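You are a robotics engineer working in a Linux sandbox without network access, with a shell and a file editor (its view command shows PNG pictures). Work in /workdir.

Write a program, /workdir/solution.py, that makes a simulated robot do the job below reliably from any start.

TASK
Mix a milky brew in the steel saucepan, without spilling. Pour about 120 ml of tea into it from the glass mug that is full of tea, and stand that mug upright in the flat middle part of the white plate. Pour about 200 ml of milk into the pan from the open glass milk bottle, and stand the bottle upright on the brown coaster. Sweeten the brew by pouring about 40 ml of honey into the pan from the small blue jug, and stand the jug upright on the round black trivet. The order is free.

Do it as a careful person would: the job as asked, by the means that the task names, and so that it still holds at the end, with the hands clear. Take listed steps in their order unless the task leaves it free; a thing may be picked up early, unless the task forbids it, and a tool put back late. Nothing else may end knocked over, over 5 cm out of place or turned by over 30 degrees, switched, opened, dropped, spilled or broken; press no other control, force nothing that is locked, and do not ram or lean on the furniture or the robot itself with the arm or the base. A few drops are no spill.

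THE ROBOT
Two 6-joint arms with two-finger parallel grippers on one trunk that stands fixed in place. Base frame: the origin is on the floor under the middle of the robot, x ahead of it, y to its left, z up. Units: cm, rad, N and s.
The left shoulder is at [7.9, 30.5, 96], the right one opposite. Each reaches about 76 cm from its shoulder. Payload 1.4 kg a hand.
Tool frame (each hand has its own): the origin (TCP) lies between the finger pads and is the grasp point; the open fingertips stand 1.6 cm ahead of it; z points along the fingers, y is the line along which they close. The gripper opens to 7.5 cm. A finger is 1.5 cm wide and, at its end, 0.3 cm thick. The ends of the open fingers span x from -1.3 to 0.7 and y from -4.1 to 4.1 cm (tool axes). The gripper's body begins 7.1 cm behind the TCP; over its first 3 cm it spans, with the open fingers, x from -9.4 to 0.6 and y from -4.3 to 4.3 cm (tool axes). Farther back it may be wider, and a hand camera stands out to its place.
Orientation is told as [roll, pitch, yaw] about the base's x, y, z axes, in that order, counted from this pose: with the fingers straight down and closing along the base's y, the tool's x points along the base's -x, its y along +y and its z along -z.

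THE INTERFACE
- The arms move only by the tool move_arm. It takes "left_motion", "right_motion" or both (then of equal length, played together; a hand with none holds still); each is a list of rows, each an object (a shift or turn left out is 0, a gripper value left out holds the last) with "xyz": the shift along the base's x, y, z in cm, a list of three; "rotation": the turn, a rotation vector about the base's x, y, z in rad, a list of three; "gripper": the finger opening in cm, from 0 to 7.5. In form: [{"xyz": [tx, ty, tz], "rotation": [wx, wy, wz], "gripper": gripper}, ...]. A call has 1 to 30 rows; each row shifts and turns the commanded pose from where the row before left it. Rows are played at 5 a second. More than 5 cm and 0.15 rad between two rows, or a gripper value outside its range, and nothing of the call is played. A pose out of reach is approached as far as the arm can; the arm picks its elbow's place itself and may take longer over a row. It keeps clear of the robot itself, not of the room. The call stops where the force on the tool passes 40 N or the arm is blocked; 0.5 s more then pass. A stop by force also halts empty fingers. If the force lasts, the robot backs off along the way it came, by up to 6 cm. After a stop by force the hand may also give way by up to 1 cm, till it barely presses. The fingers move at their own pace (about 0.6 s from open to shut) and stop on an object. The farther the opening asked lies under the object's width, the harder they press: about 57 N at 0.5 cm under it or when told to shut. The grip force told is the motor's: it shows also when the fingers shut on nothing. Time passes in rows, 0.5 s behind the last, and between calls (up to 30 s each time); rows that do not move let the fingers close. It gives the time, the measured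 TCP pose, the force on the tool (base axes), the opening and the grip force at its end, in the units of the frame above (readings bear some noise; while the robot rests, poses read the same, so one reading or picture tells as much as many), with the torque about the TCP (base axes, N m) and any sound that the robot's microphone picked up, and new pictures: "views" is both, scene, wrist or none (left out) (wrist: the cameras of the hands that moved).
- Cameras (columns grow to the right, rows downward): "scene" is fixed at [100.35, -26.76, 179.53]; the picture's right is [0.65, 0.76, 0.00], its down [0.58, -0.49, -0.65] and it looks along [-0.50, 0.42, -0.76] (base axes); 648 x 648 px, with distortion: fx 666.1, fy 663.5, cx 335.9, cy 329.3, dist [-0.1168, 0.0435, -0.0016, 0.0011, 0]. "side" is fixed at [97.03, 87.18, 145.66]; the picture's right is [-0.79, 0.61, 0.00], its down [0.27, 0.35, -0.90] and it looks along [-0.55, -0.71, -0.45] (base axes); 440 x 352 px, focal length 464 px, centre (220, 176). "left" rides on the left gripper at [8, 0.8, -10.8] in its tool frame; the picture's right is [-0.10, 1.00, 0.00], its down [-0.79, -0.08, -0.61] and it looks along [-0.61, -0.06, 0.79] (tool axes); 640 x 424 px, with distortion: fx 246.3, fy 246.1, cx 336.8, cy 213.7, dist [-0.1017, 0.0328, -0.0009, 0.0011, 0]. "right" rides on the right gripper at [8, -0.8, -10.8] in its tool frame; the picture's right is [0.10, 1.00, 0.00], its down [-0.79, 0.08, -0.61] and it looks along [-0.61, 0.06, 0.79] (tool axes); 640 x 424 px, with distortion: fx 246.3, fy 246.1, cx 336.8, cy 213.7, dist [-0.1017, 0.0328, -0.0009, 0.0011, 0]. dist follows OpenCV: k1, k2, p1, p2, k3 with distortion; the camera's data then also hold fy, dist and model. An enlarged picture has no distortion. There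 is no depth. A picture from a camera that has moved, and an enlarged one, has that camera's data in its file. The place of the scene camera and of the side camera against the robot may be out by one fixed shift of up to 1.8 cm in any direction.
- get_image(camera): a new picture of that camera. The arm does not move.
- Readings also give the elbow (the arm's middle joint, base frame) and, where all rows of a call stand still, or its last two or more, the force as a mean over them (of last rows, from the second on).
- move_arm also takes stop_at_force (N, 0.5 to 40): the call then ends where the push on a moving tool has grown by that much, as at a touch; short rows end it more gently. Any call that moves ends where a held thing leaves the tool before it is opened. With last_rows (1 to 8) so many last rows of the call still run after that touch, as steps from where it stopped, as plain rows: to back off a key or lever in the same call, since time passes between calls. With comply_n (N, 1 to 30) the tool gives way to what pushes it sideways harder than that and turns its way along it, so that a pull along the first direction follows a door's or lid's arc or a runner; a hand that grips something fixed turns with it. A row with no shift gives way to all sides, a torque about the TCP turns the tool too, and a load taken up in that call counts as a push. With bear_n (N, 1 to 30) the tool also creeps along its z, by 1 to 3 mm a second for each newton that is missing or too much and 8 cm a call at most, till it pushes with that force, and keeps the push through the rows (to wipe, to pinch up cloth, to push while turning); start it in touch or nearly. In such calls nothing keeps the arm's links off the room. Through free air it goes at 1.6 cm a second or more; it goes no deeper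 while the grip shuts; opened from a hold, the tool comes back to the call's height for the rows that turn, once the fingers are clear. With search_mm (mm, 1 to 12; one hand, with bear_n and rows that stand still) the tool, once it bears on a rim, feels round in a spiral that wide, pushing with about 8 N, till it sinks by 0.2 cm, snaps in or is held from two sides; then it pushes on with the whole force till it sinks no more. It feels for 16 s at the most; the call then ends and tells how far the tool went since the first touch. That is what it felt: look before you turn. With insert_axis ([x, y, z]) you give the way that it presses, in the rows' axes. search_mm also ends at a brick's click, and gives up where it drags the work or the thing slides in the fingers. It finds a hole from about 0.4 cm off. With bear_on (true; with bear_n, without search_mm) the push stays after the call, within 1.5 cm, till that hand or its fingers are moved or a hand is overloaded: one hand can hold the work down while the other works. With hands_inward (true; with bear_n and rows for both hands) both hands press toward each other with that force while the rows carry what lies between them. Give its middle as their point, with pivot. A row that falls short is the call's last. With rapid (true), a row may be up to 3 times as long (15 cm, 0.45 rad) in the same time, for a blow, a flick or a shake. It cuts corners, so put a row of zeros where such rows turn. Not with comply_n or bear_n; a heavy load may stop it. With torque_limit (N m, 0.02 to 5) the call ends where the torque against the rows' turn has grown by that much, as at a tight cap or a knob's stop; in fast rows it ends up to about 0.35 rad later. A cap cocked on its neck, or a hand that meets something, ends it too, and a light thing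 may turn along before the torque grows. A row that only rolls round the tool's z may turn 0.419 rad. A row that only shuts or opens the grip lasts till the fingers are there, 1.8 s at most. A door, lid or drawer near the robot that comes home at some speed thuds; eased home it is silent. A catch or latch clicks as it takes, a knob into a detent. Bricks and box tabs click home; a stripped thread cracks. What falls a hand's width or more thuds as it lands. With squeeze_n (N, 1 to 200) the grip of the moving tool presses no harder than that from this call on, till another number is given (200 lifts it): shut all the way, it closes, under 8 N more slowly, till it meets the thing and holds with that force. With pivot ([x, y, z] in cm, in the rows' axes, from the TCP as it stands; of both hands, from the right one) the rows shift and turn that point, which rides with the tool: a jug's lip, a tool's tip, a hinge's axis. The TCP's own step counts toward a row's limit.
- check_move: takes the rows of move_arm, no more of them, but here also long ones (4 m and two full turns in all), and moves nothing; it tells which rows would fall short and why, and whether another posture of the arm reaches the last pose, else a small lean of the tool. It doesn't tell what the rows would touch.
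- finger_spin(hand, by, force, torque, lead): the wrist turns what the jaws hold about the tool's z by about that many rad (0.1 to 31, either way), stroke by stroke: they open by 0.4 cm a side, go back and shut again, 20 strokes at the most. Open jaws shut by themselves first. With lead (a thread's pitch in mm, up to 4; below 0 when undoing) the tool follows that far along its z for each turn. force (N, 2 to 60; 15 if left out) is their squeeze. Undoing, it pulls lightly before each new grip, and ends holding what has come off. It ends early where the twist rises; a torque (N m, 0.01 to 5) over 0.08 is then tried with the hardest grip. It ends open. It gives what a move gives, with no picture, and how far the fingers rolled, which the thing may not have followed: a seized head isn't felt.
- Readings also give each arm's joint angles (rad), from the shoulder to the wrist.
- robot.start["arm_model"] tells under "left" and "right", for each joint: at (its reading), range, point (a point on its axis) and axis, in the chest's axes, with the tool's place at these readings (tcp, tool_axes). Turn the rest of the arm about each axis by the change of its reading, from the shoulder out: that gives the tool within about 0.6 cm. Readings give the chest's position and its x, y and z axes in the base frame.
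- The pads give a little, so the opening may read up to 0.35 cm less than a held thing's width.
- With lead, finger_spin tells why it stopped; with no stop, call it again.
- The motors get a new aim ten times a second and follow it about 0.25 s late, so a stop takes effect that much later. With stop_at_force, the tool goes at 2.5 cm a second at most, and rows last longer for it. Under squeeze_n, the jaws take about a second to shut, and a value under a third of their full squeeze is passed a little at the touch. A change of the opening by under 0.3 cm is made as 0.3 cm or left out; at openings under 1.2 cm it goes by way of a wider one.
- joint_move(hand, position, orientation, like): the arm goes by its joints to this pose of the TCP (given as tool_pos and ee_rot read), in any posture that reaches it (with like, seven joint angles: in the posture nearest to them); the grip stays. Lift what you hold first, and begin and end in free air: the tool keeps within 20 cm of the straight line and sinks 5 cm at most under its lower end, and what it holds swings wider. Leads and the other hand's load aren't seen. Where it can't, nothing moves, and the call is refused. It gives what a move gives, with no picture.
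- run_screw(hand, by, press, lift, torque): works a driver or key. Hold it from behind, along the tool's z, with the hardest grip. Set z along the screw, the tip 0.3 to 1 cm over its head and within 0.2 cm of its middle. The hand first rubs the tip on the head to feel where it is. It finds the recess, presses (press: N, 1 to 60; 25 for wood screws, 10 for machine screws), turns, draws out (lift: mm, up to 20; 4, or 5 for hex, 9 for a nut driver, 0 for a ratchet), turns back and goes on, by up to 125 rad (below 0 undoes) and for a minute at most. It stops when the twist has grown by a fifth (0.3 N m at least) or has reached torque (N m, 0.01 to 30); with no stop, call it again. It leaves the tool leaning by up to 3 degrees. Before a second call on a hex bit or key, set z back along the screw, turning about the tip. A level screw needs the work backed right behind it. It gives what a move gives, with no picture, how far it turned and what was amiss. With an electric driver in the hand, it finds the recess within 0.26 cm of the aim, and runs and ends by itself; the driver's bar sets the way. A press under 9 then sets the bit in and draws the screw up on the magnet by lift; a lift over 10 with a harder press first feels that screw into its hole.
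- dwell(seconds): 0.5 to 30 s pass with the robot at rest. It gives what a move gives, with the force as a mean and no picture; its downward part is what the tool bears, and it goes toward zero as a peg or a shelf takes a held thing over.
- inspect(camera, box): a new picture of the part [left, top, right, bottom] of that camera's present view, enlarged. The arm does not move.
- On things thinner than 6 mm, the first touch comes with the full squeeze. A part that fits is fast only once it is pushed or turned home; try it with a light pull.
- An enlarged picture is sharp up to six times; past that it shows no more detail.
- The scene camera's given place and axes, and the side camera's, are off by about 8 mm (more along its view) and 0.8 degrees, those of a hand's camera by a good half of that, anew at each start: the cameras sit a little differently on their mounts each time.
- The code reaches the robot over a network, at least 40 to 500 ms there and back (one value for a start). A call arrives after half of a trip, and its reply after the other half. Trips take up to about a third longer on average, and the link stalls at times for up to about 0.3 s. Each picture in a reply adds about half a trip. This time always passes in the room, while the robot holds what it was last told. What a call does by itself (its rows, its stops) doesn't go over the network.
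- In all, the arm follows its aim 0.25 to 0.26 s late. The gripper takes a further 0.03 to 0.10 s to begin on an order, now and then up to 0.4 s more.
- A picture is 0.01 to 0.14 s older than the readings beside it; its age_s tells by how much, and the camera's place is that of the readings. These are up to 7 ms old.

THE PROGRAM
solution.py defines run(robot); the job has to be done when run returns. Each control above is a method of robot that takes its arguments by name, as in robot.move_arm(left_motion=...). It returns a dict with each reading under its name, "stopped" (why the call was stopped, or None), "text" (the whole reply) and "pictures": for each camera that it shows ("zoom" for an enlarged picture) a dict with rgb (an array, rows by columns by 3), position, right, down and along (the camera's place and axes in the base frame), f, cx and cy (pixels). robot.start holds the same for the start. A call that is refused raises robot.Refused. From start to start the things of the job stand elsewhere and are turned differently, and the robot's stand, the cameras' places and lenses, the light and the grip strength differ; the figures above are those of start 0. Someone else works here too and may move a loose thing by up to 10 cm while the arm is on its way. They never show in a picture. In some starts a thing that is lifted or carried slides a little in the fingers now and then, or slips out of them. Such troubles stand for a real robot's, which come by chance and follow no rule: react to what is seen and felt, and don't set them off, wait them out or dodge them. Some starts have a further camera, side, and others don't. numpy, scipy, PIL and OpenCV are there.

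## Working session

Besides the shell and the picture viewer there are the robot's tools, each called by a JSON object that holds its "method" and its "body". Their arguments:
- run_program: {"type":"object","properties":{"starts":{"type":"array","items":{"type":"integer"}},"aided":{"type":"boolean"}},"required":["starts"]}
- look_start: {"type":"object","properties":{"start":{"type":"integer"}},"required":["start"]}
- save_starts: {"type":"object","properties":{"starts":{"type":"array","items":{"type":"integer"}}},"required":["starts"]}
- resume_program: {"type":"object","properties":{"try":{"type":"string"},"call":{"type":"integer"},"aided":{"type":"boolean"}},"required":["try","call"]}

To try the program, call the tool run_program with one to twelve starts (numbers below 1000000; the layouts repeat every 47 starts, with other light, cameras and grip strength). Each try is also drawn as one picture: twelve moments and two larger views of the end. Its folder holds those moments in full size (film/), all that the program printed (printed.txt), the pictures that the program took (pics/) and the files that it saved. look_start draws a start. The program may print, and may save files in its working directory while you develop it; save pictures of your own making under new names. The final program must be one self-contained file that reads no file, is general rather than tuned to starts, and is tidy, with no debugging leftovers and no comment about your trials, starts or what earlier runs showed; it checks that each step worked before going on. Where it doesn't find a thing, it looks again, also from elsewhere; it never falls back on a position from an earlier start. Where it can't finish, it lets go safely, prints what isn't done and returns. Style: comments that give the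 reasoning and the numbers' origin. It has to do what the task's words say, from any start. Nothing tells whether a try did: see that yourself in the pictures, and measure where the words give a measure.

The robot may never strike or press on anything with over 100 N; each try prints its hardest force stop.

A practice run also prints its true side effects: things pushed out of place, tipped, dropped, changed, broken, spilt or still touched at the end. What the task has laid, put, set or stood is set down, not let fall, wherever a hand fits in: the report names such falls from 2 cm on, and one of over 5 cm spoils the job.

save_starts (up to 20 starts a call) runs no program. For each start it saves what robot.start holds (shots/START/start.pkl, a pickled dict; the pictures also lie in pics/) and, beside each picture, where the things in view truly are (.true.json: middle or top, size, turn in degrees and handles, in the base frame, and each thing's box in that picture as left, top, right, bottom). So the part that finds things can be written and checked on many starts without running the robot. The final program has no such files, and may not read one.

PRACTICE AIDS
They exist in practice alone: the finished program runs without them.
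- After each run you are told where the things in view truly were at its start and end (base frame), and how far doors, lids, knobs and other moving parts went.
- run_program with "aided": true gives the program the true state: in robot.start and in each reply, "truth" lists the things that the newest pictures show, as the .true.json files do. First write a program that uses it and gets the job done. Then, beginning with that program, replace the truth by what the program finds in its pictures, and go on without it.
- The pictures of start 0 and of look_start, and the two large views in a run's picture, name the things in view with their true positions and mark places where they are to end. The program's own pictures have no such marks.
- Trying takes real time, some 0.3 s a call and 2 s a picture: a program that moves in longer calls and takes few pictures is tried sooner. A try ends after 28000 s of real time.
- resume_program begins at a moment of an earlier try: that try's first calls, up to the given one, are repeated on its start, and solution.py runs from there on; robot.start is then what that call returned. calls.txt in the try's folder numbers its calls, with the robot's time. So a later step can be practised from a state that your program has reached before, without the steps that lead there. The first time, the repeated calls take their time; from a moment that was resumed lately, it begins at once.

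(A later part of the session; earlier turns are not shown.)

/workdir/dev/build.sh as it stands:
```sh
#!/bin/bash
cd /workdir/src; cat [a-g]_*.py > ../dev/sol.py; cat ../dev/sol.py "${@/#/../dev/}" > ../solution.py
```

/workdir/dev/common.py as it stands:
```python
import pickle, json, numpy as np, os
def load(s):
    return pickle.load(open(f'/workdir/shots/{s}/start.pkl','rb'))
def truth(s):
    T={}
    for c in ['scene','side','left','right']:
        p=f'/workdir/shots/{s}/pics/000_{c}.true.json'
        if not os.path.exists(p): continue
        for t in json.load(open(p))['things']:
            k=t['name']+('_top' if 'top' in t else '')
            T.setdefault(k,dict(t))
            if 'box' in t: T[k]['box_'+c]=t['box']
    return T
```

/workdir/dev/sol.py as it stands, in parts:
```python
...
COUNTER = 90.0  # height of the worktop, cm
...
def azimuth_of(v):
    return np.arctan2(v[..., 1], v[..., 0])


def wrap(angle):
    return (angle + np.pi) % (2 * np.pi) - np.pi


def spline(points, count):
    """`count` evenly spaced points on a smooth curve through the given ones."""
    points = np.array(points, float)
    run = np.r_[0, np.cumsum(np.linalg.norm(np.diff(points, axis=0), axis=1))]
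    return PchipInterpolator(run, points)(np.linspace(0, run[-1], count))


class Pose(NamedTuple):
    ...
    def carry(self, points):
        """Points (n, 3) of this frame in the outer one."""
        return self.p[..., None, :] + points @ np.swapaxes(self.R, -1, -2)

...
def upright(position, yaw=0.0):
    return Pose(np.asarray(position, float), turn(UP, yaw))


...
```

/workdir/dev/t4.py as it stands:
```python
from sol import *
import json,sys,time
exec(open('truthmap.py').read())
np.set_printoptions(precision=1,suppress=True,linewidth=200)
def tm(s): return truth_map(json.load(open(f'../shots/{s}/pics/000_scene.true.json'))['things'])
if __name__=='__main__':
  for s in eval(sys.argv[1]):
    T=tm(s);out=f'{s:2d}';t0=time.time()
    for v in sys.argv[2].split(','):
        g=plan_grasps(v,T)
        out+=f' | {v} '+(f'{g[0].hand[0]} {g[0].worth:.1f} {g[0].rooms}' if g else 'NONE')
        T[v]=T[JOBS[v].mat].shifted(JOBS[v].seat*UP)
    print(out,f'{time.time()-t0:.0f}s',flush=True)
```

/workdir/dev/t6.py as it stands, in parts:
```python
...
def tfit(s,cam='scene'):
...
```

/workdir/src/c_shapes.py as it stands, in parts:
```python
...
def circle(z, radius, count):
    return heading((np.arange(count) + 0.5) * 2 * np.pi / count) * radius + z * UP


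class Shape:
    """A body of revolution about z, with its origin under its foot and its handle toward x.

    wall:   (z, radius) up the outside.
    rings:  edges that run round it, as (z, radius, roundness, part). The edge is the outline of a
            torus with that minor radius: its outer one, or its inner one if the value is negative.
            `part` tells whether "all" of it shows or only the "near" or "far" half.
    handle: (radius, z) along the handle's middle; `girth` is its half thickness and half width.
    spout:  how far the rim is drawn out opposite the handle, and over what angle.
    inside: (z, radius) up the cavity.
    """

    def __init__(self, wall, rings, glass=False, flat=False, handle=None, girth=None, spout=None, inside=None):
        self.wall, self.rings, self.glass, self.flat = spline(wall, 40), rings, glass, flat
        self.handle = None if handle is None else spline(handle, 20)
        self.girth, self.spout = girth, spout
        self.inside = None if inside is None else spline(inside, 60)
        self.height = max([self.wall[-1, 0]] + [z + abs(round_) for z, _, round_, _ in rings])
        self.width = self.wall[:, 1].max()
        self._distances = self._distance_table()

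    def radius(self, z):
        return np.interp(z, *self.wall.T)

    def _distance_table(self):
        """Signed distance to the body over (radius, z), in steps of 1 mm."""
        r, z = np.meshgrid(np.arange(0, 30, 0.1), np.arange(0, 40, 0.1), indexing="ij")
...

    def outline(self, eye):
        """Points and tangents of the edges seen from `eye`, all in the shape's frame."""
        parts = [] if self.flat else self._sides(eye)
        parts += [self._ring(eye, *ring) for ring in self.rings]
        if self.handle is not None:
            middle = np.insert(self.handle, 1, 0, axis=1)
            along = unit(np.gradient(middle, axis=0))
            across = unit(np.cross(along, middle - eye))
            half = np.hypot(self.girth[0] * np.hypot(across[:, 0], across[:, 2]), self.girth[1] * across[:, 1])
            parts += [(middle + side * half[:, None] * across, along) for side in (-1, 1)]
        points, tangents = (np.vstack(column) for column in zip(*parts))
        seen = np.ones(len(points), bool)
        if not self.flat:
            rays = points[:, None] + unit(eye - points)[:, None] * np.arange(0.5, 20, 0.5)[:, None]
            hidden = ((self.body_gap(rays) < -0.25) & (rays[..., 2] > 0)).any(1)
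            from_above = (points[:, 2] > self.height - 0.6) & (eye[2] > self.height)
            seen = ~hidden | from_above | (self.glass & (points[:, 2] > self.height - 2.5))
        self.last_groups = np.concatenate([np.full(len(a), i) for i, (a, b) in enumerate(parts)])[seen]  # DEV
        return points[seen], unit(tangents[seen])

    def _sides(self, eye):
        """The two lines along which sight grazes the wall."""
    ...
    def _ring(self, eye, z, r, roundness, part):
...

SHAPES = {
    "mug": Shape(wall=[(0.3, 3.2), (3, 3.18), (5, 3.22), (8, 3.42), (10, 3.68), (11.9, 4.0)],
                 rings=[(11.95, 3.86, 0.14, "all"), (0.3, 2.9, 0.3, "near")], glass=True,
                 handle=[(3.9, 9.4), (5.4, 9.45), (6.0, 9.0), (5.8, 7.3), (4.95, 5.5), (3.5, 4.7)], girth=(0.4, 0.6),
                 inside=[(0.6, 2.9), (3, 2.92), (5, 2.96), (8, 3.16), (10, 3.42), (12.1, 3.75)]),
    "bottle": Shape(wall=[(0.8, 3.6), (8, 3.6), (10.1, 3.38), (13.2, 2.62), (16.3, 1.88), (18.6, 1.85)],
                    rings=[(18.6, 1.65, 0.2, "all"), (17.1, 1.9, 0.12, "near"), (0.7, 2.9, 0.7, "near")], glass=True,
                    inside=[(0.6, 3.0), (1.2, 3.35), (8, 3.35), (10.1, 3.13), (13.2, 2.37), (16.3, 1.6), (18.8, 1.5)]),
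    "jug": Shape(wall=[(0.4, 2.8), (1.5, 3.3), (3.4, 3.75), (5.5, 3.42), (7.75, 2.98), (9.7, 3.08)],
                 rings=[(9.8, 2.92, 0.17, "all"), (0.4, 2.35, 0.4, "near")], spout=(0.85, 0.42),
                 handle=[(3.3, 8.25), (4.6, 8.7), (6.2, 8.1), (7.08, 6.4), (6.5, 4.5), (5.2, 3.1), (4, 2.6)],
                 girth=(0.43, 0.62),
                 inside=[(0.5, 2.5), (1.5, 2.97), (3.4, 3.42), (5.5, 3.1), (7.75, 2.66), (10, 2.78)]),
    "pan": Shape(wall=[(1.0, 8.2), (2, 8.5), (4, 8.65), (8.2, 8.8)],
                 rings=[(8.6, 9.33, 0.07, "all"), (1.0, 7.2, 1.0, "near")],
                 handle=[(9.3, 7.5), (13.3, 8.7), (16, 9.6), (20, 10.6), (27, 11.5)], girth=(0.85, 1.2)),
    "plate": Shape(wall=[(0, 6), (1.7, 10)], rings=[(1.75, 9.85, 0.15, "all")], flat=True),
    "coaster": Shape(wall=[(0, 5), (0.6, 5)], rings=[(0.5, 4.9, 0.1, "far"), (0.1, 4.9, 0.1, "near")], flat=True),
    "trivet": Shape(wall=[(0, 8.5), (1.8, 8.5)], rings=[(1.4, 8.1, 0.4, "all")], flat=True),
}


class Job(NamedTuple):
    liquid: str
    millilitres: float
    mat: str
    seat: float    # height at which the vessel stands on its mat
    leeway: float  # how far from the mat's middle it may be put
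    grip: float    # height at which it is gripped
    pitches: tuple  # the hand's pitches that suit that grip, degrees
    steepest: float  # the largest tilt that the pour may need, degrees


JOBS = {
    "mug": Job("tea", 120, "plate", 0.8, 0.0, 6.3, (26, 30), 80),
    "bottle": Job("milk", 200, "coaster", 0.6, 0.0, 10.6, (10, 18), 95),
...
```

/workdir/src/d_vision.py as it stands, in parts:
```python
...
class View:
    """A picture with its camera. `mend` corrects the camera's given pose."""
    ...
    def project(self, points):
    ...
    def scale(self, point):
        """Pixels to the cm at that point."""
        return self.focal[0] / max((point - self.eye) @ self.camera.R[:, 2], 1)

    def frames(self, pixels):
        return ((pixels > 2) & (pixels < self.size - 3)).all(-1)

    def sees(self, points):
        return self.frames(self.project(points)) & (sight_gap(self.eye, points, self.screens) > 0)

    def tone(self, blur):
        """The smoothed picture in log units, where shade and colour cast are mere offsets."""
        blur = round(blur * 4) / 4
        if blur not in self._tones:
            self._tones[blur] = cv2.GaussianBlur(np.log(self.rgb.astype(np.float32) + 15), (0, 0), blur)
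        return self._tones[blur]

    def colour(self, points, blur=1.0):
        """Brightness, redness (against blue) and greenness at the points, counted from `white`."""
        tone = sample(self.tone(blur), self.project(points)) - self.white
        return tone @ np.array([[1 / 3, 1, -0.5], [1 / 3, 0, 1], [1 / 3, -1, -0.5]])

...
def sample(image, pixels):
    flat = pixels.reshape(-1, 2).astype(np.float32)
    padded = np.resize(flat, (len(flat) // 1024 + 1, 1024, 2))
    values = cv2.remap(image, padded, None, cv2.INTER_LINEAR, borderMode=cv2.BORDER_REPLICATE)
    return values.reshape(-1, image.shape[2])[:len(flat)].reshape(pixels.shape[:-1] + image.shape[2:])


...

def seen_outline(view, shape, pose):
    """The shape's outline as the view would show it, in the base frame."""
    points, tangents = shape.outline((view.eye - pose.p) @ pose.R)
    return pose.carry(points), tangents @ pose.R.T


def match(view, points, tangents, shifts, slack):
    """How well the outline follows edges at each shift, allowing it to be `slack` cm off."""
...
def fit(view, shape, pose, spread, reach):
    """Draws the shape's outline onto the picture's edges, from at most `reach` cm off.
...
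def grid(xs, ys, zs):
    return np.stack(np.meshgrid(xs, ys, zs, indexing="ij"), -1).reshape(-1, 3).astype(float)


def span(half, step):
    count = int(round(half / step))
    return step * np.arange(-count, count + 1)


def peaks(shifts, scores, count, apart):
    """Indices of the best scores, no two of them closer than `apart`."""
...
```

View /workdir/viz/m.png

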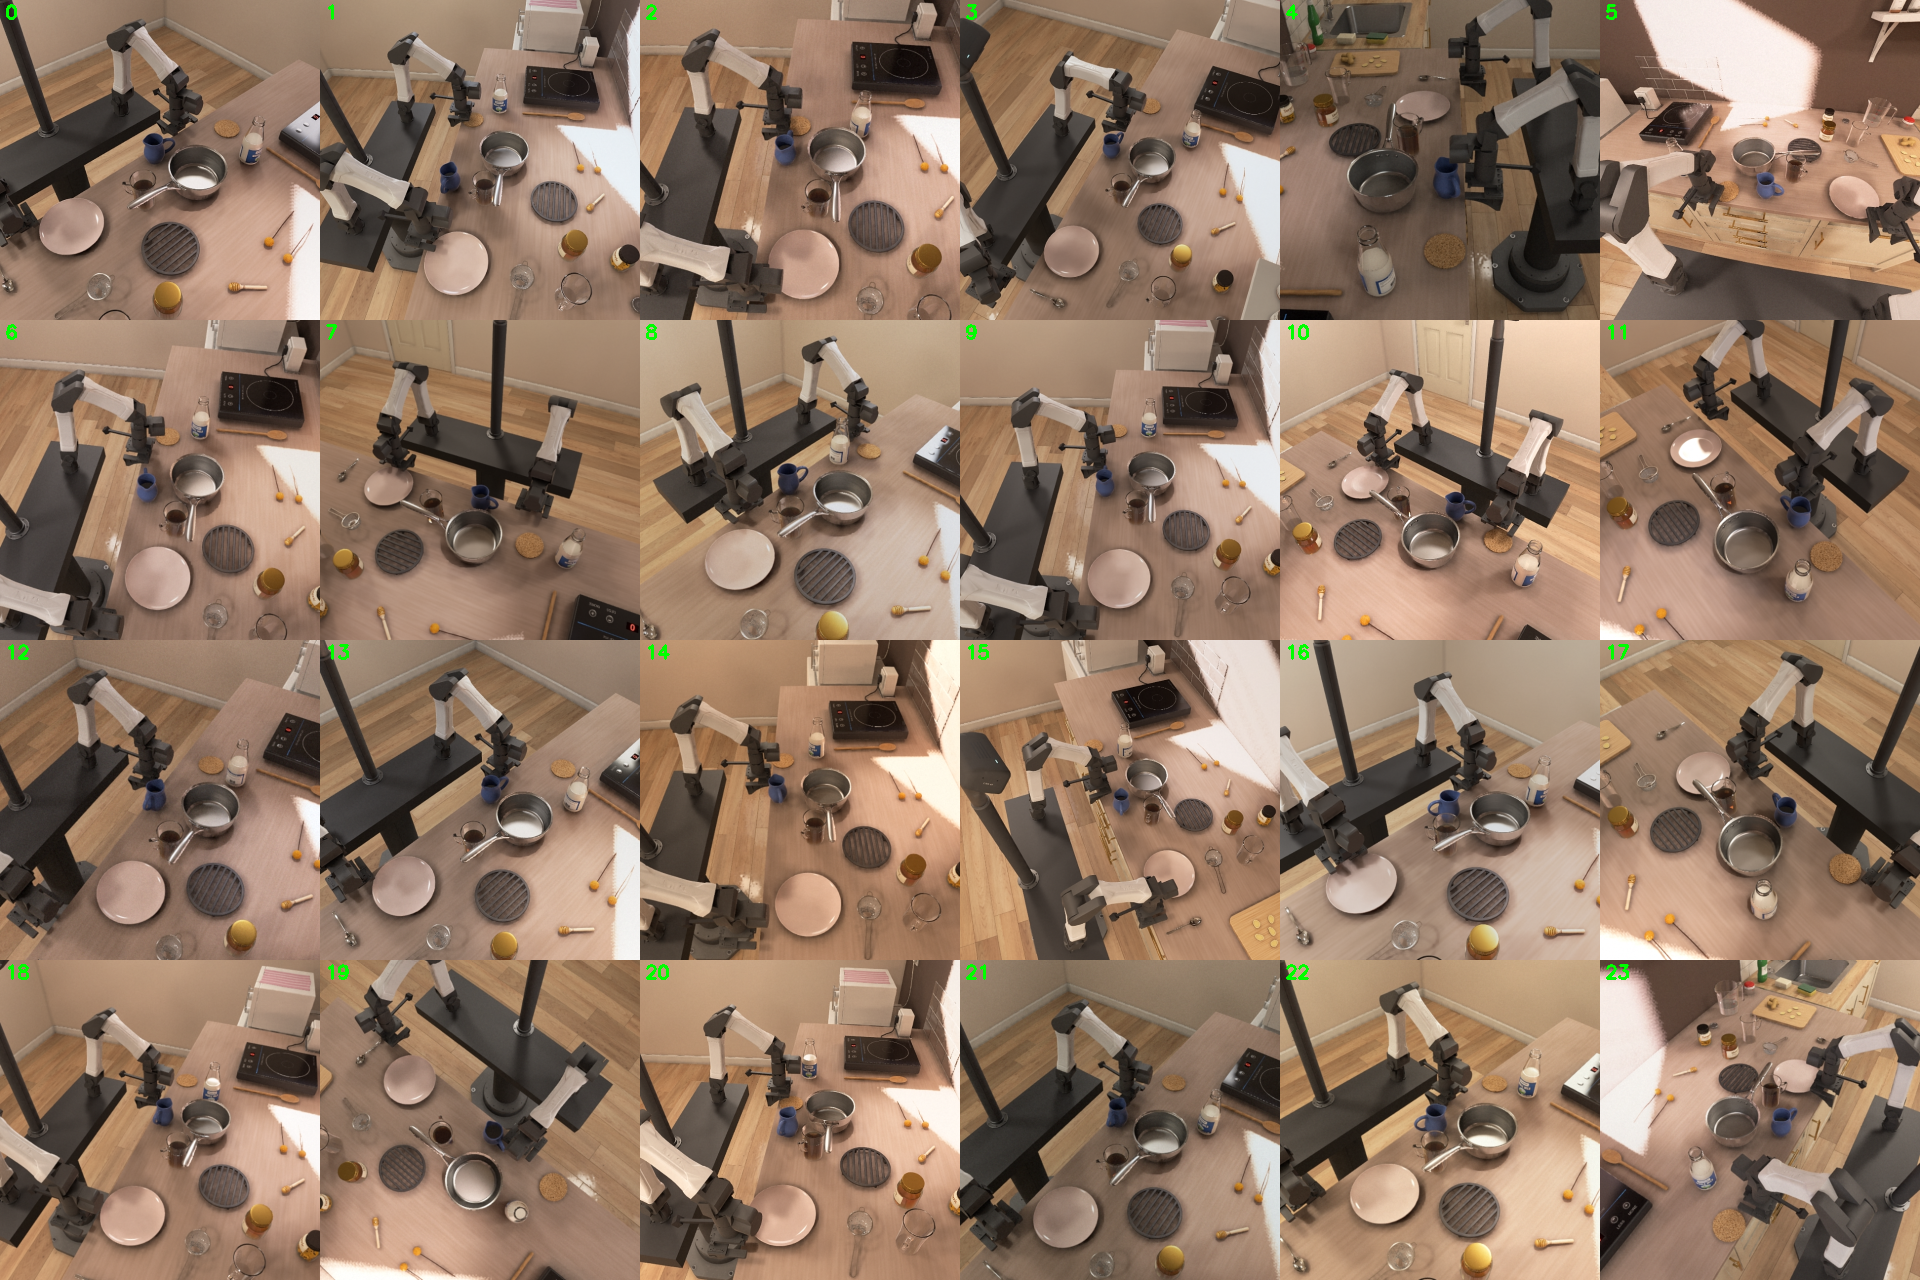

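```bash
cd /workdir; python3 - <<'E'
import re
s=open('src/c_shapes.py').read()
s=s.replace('''    inside: (z, radius) up the cavity.
    """

    def __init__(self, wall, rings, glass=False, flat=False, handle=None, girth=None, spout=None, inside=None):
        self.wall, self.rings, self.glass, self.flat = spline(wall, 40), rings, glass, flat
''','''    inside: (z, radius) up the cavity.
    patch:  (z, radius) of circles that lie in its plainly coloured part.
    colour: that part's usual colour and how much it varies, as View.colour tells it.
    """

    def __init__(self, wall, rings, patch, colour, glass=False, flat=False,
                 handle=None, girth=None, spout=None, inside=None):
        self.wall, self.rings, self.glass, self.flat = spline(wall, 40), rings, glass, flat
        self.patch, self.colour = np.vstack([circle(z, r, 7) for z, r in patch]), np.array(colour)
''')
s=s.replace('''    def outline(self, eye):
        """Points and tangents of the edges seen from `eye`, all in the shape's frame."""
        parts = [] if self.flat else self._sides(eye)
        parts += [self._ring(eye, *ring) for ring in self.rings]
        if self.handle is not None:
''','''    def outline(self, eye, body=True, handle=True):
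        """Points and tangents of the edges seen from `eye`, all in the shape's frame."""
        parts = []
        if body:
            parts += ([] if self.flat else self._sides(eye)) + [self._ring(eye, *ring) for ring in self.rings]
        if handle and self.handle is not None:
''')
a=s.index('SHAPES = {');b=s.index('class Job')
s=s[:a]+'''SHAPES = {
    "mug": Shape(
        wall=[(0.3, 3.2), (3, 3.18), (5, 3.22), (8, 3.42), (10, 3.68), (11.9, 4.0)],
        rings=[(11.95, 3.86, 0.14, "all"), (0.3, 2.9, 0.3, "near")], glass=True,
        patch=[(2, 1.8), (3.5, 1.8)], colour=[(-0.6, 0.07, -0.02), (0.25, 0.14, 0.05)],
        handle=[(3.9, 9.4), (5.4, 9.45), (6.0, 9.0), (5.8, 7.3), (4.95, 5.5), (3.5, 4.7)], girth=(0.4, 0.6),
        inside=[(0.6, 2.9), (3, 2.92), (5, 2.96), (8, 3.16), (10, 3.42), (12.1, 3.75)]),
    "bottle": Shape(
        wall=[(0.8, 3.6), (8, 3.6), (10.1, 3.38), (13.2, 2.62), (16.3, 1.88), (18.6, 1.85)],
        rings=[(18.6, 1.65, 0.2, "all"), (17.1, 1.9, 0.12, "near"), (0.7, 2.9, 0.7, "near")], glass=True,
        patch=[(9.0, 1.2), (9.7, 2.0)], colour=[(0.42, -0.15, 0.04), (0.2, 0.09, 0.04)],
        inside=[(0.6, 3.0), (1.2, 3.35), (8, 3.35), (10.1, 3.13), (13.2, 2.37), (16.3, 1.6), (18.8, 1.5)]),
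    "jug": Shape(
        wall=[(0.4, 2.8), (1.5, 3.3), (3.4, 3.75), (5.5, 3.42), (7.75, 2.98), (9.7, 3.08)],
        rings=[(9.8, 2.92, 0.17, "all"), (0.4, 2.35, 0.4, "near")], spout=(0.85, 0.42),
        patch=[(1.5, 2.2), (3, 2.8), (5, 2.2)], colour=[(-0.55, -0.62, -0.08), (0.45, 0.17, 0.06)],
        handle=[(3.3, 8.25), (4.6, 8.7), (6.2, 8.1), (7.08, 6.4), (6.5, 4.5), (5.2, 3.1), (4, 2.6)], girth=(0.43, 0.62),
        inside=[(0.5, 2.5), (1.5, 2.97), (3.4, 3.42), (5.5, 3.1), (7.75, 2.66), (10, 2.78)]),
    "pan": Shape(
        wall=[(1.0, 8.2), (2, 8.5), (4, 8.65), (8.2, 8.8)], rings=[(8.6, 9.33, 0.07, "all"), (1.0, 7.2, 1.0, "near")],
        patch=[(8, 4), (8, 7)], colour=[(-0.25, -0.16, 0.02), (0.5, 0.09, 0.04)],
        handle=[(9.3, 7.5), (13.3, 8.7), (16, 9.6), (20, 10.6), (27, 11.5)], girth=(0.85, 1.2)),
    "plate": Shape(
        wall=[(0, 6), (1.7, 10)], rings=[(1.75, 9.85, 0.15, "all")], flat=True,
        patch=[(1.2, 6), (1.5, 8.5)], colour=[(0.29, -0.08, -0.01), (0.14, 0.07, 0.04)]),
    "coaster": Shape(
        wall=[(0, 5), (0.6, 5)], rings=[(0.5, 4.9, 0.1, "far"), (0.1, 4.9, 0.1, "near")], flat=True,
        patch=[(0.6, 2.5), (0.6, 4)], colour=[(-0.06, 0.33, 0.07), (0.25, 0.09, 0.04)]),
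    "trivet": Shape(
        wall=[(0, 8.5), (1.8, 8.5)], rings=[(1.4, 8.1, 0.4, "all")], flat=True,
        patch=[(1.7, 5), (1.7, 6.5), (1.7, 7.7)], colour=[(-0.42, -0.12, -0.01), (0.22, 0.08, 0.04)]),
}


'''+s[b:]
open('src/c_shapes.py','w').write(s)
s=open('src/d_vision.py').read()
s=s.replace('''def seen_outline(view, shape, pose):
    """The shape's outline as the view would show it, in the base frame."""
    points, tangents = shape.outline((view.eye - pose.p) @ pose.R)
''','''def seen_outline(view, shape, pose, **parts):
    """The shape's outline as the view would show it, in the base frame."""
    points, tangents = shape.outline((view.eye - pose.p) @ pose.R, **parts)
''')
s+='''def likeness(view, shape, points):
    """How well (0 to 1) the colours at sets of points (..., n, 3) suit the shape."""
    usual, spread = shape.colour
    off = (((view.colour(points, 1.5) - usual) / spread) ** 2).sum(-1)
    return (view.frames(view.project(points)) / (1 + (off / 4) ** 2)).mean(-1)


def face_handle(view, shape, pose):
    """The pose turned about its axis so that its handle lies on edges."""
    if shape.handle is None:
        return pose
    poses = [pose @ upright(np.zeros(3), yaw) for yaw in np.arange(0, 2 * np.pi, 0.4 / shape.handle[:, 0].max())]
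    scores = []
    for turned in poses:
        points, tangents = seen_outline(view, shape, turned, body=False)
        score = len(points) and match(view, points, tangents, np.zeros((1, 3)), 0.2)[0] * len(points) / 40
        if shape.spout:  # the jug's handle has the jug's colour
            score += 0.3 * likeness(view, shape, turned.carry(np.insert(shape.handle[5:15], 1, 0, axis=1)))
        scores.append(score)
    return poses[int(np.argmax(scores))]


# The part of the worktop that the arms can reach, in tiles within which an outline hardly changes.
TILE = 8.0
TILES = grid(np.arange(36, 85, 2 * TILE), np.arange(-64, 80, 2 * TILE), [COUNTER])
ON_WORKTOP = (0.7, 0.7, 0.05, 0.01, 0.01, 0.1)  # the spread of a thing that stands on it


def search_worktop(view, name, tiles=TILES, count=3):
    """The likeliest poses of the thing on the worktop with their scores, best first."""
    shape, shifts = SHAPES[name], grid(span(TILE, 0.5), span(TILE, 0.5), [0])
    places, scores = [], []
    for tile in tiles:
        colours = likeness(view, shape, shape.patch + (tile + shifts)[:, None])
        likely = colours > 0.2
        if likely.any():
            outline = seen_outline(view, shape, upright(tile), handle=False)
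            places.append(tile + shifts[likely])
            scores.append(match(view, *outline, shifts[likely], 0.3) + 0.4 * colours[likely])
    if not places:
        return []
    places, scores, found = np.vstack(places), np.concatenate(scores), []
    for i in peaks(places, scores, count, 3.0):
        pose, _ = fit(view, shape, face_handle(view, shape, upright(places[i])), ON_WORKTOP, 0.6)
        found.append((judge(view, shape, pose), pose))
    return sorted(found, key=lambda pair: -pair[0])


def judge(view, shape, pose):
    """How sure it is that the thing stands there, by outline and colour."""
    points, tangents = seen_outline(view, shape, pose)
    seen = view.sees(points)
    if seen.mean() < 0.3:
        return 0.0
    edges = match(view, points[seen], tangents[seen], np.zeros((1, 3)), 0.08)[0]
    return float(edges + 0.4 * likeness(view, shape, pose.carry(shape.patch)))


def worktop_tone(view):
    """The median tone of the worktop, which is mostly bare."""
    points = grid(np.arange(42, 80, 2.0), np.arange(-40, 50, 2.0), [COUNTER])
    return np.median(sample(view.tone(1), view.project(points[view.sees(points)])), 0)


'''
open('src/d_vision.py','w').write(s)
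E
cat > dev/t7.py <<'E'
from t6 import *
np.set_printoptions(precision=2)
R={n:[] for n in SHAPES};t0=time.time()
for s in eval(sys.argv[1]):
    v,T,F=tfit(s);v.white=worktop_tone(v);sh={n:None for n in T}
    for n in SHAPES:
        c=search_worktop(v,n)
        e=[np.linalg.norm(v.project(p.p)-v.project(F[n][0].p))/v.scale(p.p) for _,p in c]
        good=[sc for (sc,p),x in zip(c,e) if x<1.5];bad=[sc for (sc,p),x in zip(c,e) if x>3]
        dy=np.degrees(wrap(azimuth_of(c[0][1].R[:,0])-azimuth_of(T[n].R[:,0]))) if SHAPES[n].handle is not None else 0
        R[n].append((max(good,default=0),max(bad,default=0),abs(dy),np.linalg.norm((c[0][1].p-T[n].p)[:2])))
        if e[0]>1.5 or abs(dy)>10: print(s,n,'wrong',np.round(e,1),np.round([x[0] for x in c],2),round(dy))
for n in R:
    a=np.array(R[n]);print(n,'good',np.percentile(a[:,0],[0,10,50]),'bad',np.percentile(a[:,1],[50,90,100]),'yaw',np.percentile(a[:,2],[50,90]),'err',np.percentile(a[:,3],[50,90]))
print(time.time()-t0)
E
dev/build.sh; cd dev; export OMP_NUM_THREADS=1 OPENBLAS_NUM_THREADS=1; (python3 t7.py "range(0,30)" > o1.txt &  python3 t7.py "range(30,60)" > o2.txt; wait); cat o1.txt o2.txt
```

```text
0 mug wrong [17.2 35.9  9.7] [0.6  0.55 0.52] -143
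1 mug wrong [ 0.1  3.  64.2] [0.88 0.73 0.66] 78
1 bottle wrong [ 1.8  0.  49.5] [0.82 0.7  0.6 ] 0
1 coaster wrong [49.7  0.1 50.9] [0.62 0.59 0.53] 0
2 mug wrong [ 0.  22.1 20.7] [0.77 0.6  0.58] 62
3 mug wrong [ 0.  38.1 36.5] [0.84 0.64 0.58] 71
4 mug wrong [0.3 2.1 4. ] [0.81 0.67 0.58] -142
5 mug wrong [ 0.2 35.5 63.2] [0.78 0.62 0.59] -72
6 mug wrong [ 0.1 22.   3.7] [0.85 0.7  0.67] 172
7 mug wrong [ 0.  35.5 13.9] [0.72 0.6  0.58] 71
8 mug wrong [16.4 22.9 12.8] [0.55 0.52 0.51] -156
9 mug wrong [ 0.1 11.4 37.1] [0.93 0.65 0.65] 42
9 coaster wrong [48.3  0.2 48.2] [0.61 0.57 0.49] 0
10 mug wrong [ 0.  13.8 21.5] [0.79 0.63 0.53] 78
11 mug wrong [ 0.  27.8 19.1] [0.9  0.62 0.55] 83
12 mug wrong [ 0.1 11.2 60.9] [0.78 0.67 0.57] 177
13 mug wrong [17.1 39.5 13.1] [0.65 0.59 0.57] -171
14 mug wrong [ 0.  60.1 14.3] [0.88 0.65 0.54] 40
15 mug wrong [ 0.1 40.2 30. ] [0.92 0.61 0.61] 15
15 coaster wrong [46.8 82.2  0.1] [0.54 0.5  0.49] 0
16 mug wrong [16.7 13.8 20.3] [0.57 0.56 0.5 ] -163
17 mug wrong [ 0.  13.2 14.6] [0.84 0.72 0.61] 82
18 mug wrong [ 0.  56.9 54.8] [0.9  0.7  0.65] -180
19 mug wrong [13.4 20.2  2.3] [0.75 0.69 0.5 ] -136
20 mug wrong [ 0.1 34.2 52.7] [0.85 0.8  0.7 ] 71
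20 coaster wrong [52.4  0.2 50.8] [0.59 0.55 0.52] 0
21 mug wrong [16.7 63.4 22.5] [0.69 0.64 0.54] -162
22 mug wrong [17.2 14.4 21.7] [0.58 0.55 0.49] -145
23 mug wrong [ 0.   1.4 53.8] [0.83 0.65 0.57] -108
24 mug wrong [ 0.1 30.3  2.9] [0.77 0.57 0.53] -97
25 mug wrong [ 0.2  3.  22.5] [0.74 0.69 0.65] -145
25 jug wrong [0.1 1.3 1.3] [0.96 0.73 0.73] 176
26 mug wrong [0.  2.2 3.7] [0.83 0.66 0.57] -144
27 mug wrong [ 0.   2.4 13.2] [0.86 0.65 0.63] 179
27 jug wrong [0.1 1.1 1.4] [1.01 0.81 0.76] -156
28 mug wrong [ 0.1 77.5  2.3] [0.84 0.66 0.59] 36
28 pan wrong [62.6  0.4 26.5] [0.78 0.76 0.75] -173
29 mug wrong [ 0.  53.2  7.3] [0.62 0.57 0.54] 73
mug good [0.  0.  0.8] bad [0.63 0.7  0.8 ] yaw [102.82 172.89] err [ 1.55 20.15]
bottle good [0.62 0.7  0.84] bad [0.52 0.6  0.62] yaw [0. 0.] err [1.72 3.07]
jug good [0.59 0.83 0.93] bad [0.45 0.54 0.66] yaw [1.06 2.77] err [1.37 3.04]
pan good [0.76 0.82 0.9 ] bad [0.72 0.8  0.83] yaw [0.64 2.5 ] err [1.39 2.96]
plate good [0.83 0.89 1.07] bad [0.54 0.74 0.86] yaw [0. 0.] err [1.24 2.33]
coaster good [0.49 0.59 0.92] bad [0.54 0.62 0.76] yaw [0. 0.] err [ 1.78 47.76]
trivet good [1.02 1.1  1.18] bad [0.64 0.69 0.88] yaw [0. 0.] err [1.23 2.52]
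100.73462390899658
30 mug wrong [ 0.1  2.7 18.6] [0.91 0.66 0.59] 92
31 mug wrong [ 0.1 33.3  6.2] [0.77 0.69 0.65] -97
32 mug wrong [ 0.1 23.5  9.7] [0.85 0.5  0.48] -15
33 mug wrong [ 0.  34.3  1.8] [0.66 0.56 0.55] 57
34 mug wrong [ 0.1 13.2 16.5] [0.86 0.71 0.69] 82
35 mug wrong [ 0.   1.7 28.6] [0.78 0.63 0.56] -98
35 jug wrong [ 1.3 30.5 31.5] [0.57 0.47 0.36] 12
36 mug wrong [ 0.2 36.1 54.1] [0.74 0.56 0.55] -68
36 coaster wrong [111.4 102.4 108.8] [0.57 0.52 0.51] 0
37 mug wrong [ 0.2 56.9 51.9] [0.79 0.73 0.67] -114
37 jug wrong [32.1  4.5  2.1] [0.48 0.47 0.45] 57
37 coaster wrong [ 92.1 101.1  86.8] [0.64 0.55 0.54] 0
38 mug wrong [ 0.1 52.3 36. ] [0.87 0.65 0.61] -149
39 mug wrong [ 0.1 79.1 76.7] [0.83 0.76 0.66] 34
40 mug wrong [ 0.8 20.7 37.7] [0.78 0.67 0.65] -145
42 mug wrong [ 0.4 44.7  2.8] [0.77 0.64 0.53] 57
42 pan wrong [ 0.2 28.5 28.5] [0.7  0.59 0.58] 176
42 coaster wrong [48.3 46.1  0.1] [0.68 0.63 0.61] 0
43 mug wrong [ 0.1 16.2 38.2] [0.8  0.67 0.6 ] 176
45 mug wrong [ 0.  13.5 15.2] [0.88 0.7  0.62] 85
46 mug wrong [ 0.1  2.7 18.6] [0.87 0.7  0.66] -156
47 mug wrong [ 0.1 60.2 34.6] [0.8  0.8  0.69] -104
48 mug wrong [ 0.  36.  48.5] [0.77 0.7  0.65] 63
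48 coaster wrong [49.   0.2 46.7] [0.58 0.55 0.48] 0
49 mug wrong [ 0.   2.3 20.8] [0.75 0.61 0.56] 67
50 mug wrong [ 0.1 16.7 14.7] [0.67 0.6  0.59] 175
51 mug wrong [ 0.1 15.9 19.5] [0.91 0.81 0.8 ] -153
52 mug wrong [ 0.7 61.8 35. ] [0.76 0.6  0.56] -73
53 mug wrong [ 0.3 23.7 39.4] [0.76 0.67 0.58] 66
53 jug wrong [ 0.1  0.8 27. ] [0.9  0.73 0.58] -166
53 pan wrong [ 0.5 22.8 24.6] [0.78 0.66 0.58] 171
54 mug wrong [ 0.2 54.4 15.8] [0.86 0.64 0.56] -127
55 mug wrong [10.1 13.7 16.8] [0.61 0.6  0.5 ] -151
56 mug wrong [ 0.2 17.2 32.8] [0.82 0.69 0.67] 68
57 mug wrong [0.1 1.6 1.8] [0.93 0.74 0.66] -148
57 coaster wrong [93.5  0.1 98.8] [0.71 0.56 0.51] 0
58 mug wrong [0.1 1.6 4.7] [0.8  0.72 0.58] -148
59 mug wrong [ 0.1 36.3 16. ] [0.86 0.65 0.59] 41
mug good [0.   0.73 0.8 ] bad [0.65 0.73 0.81] yaw [ 88.65 153.6 ] err [1.83 3.31]
bottle good [0.58 0.69 0.88] bad [0.52 0.56 0.65] yaw [0. 0.] err [1.78 3.56]
jug good [0.   0.63 0.92] bad [0.46 0.58 0.67] yaw [1.07 6.42] err [1.6  3.41]
pan good [0.7  0.78 0.88] bad [0.68 0.77 0.89] yaw [0.67 3.08] err [1.6  2.92]
plate good [0.61 0.87 1.06] bad [0.54 0.58 0.62] yaw [0. 0.] err [1.82 4.08]
coaster good [0.   0.56 0.92] bad [0.58 0.68 0.71] yaw [0. 0.] err [ 1.96 52.05]
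trivet good [0.98 1.07 1.17] bad [0.68 0.76 0.82] yaw [0. 0.] err [1.82 3.64]
102.3466899394989
```

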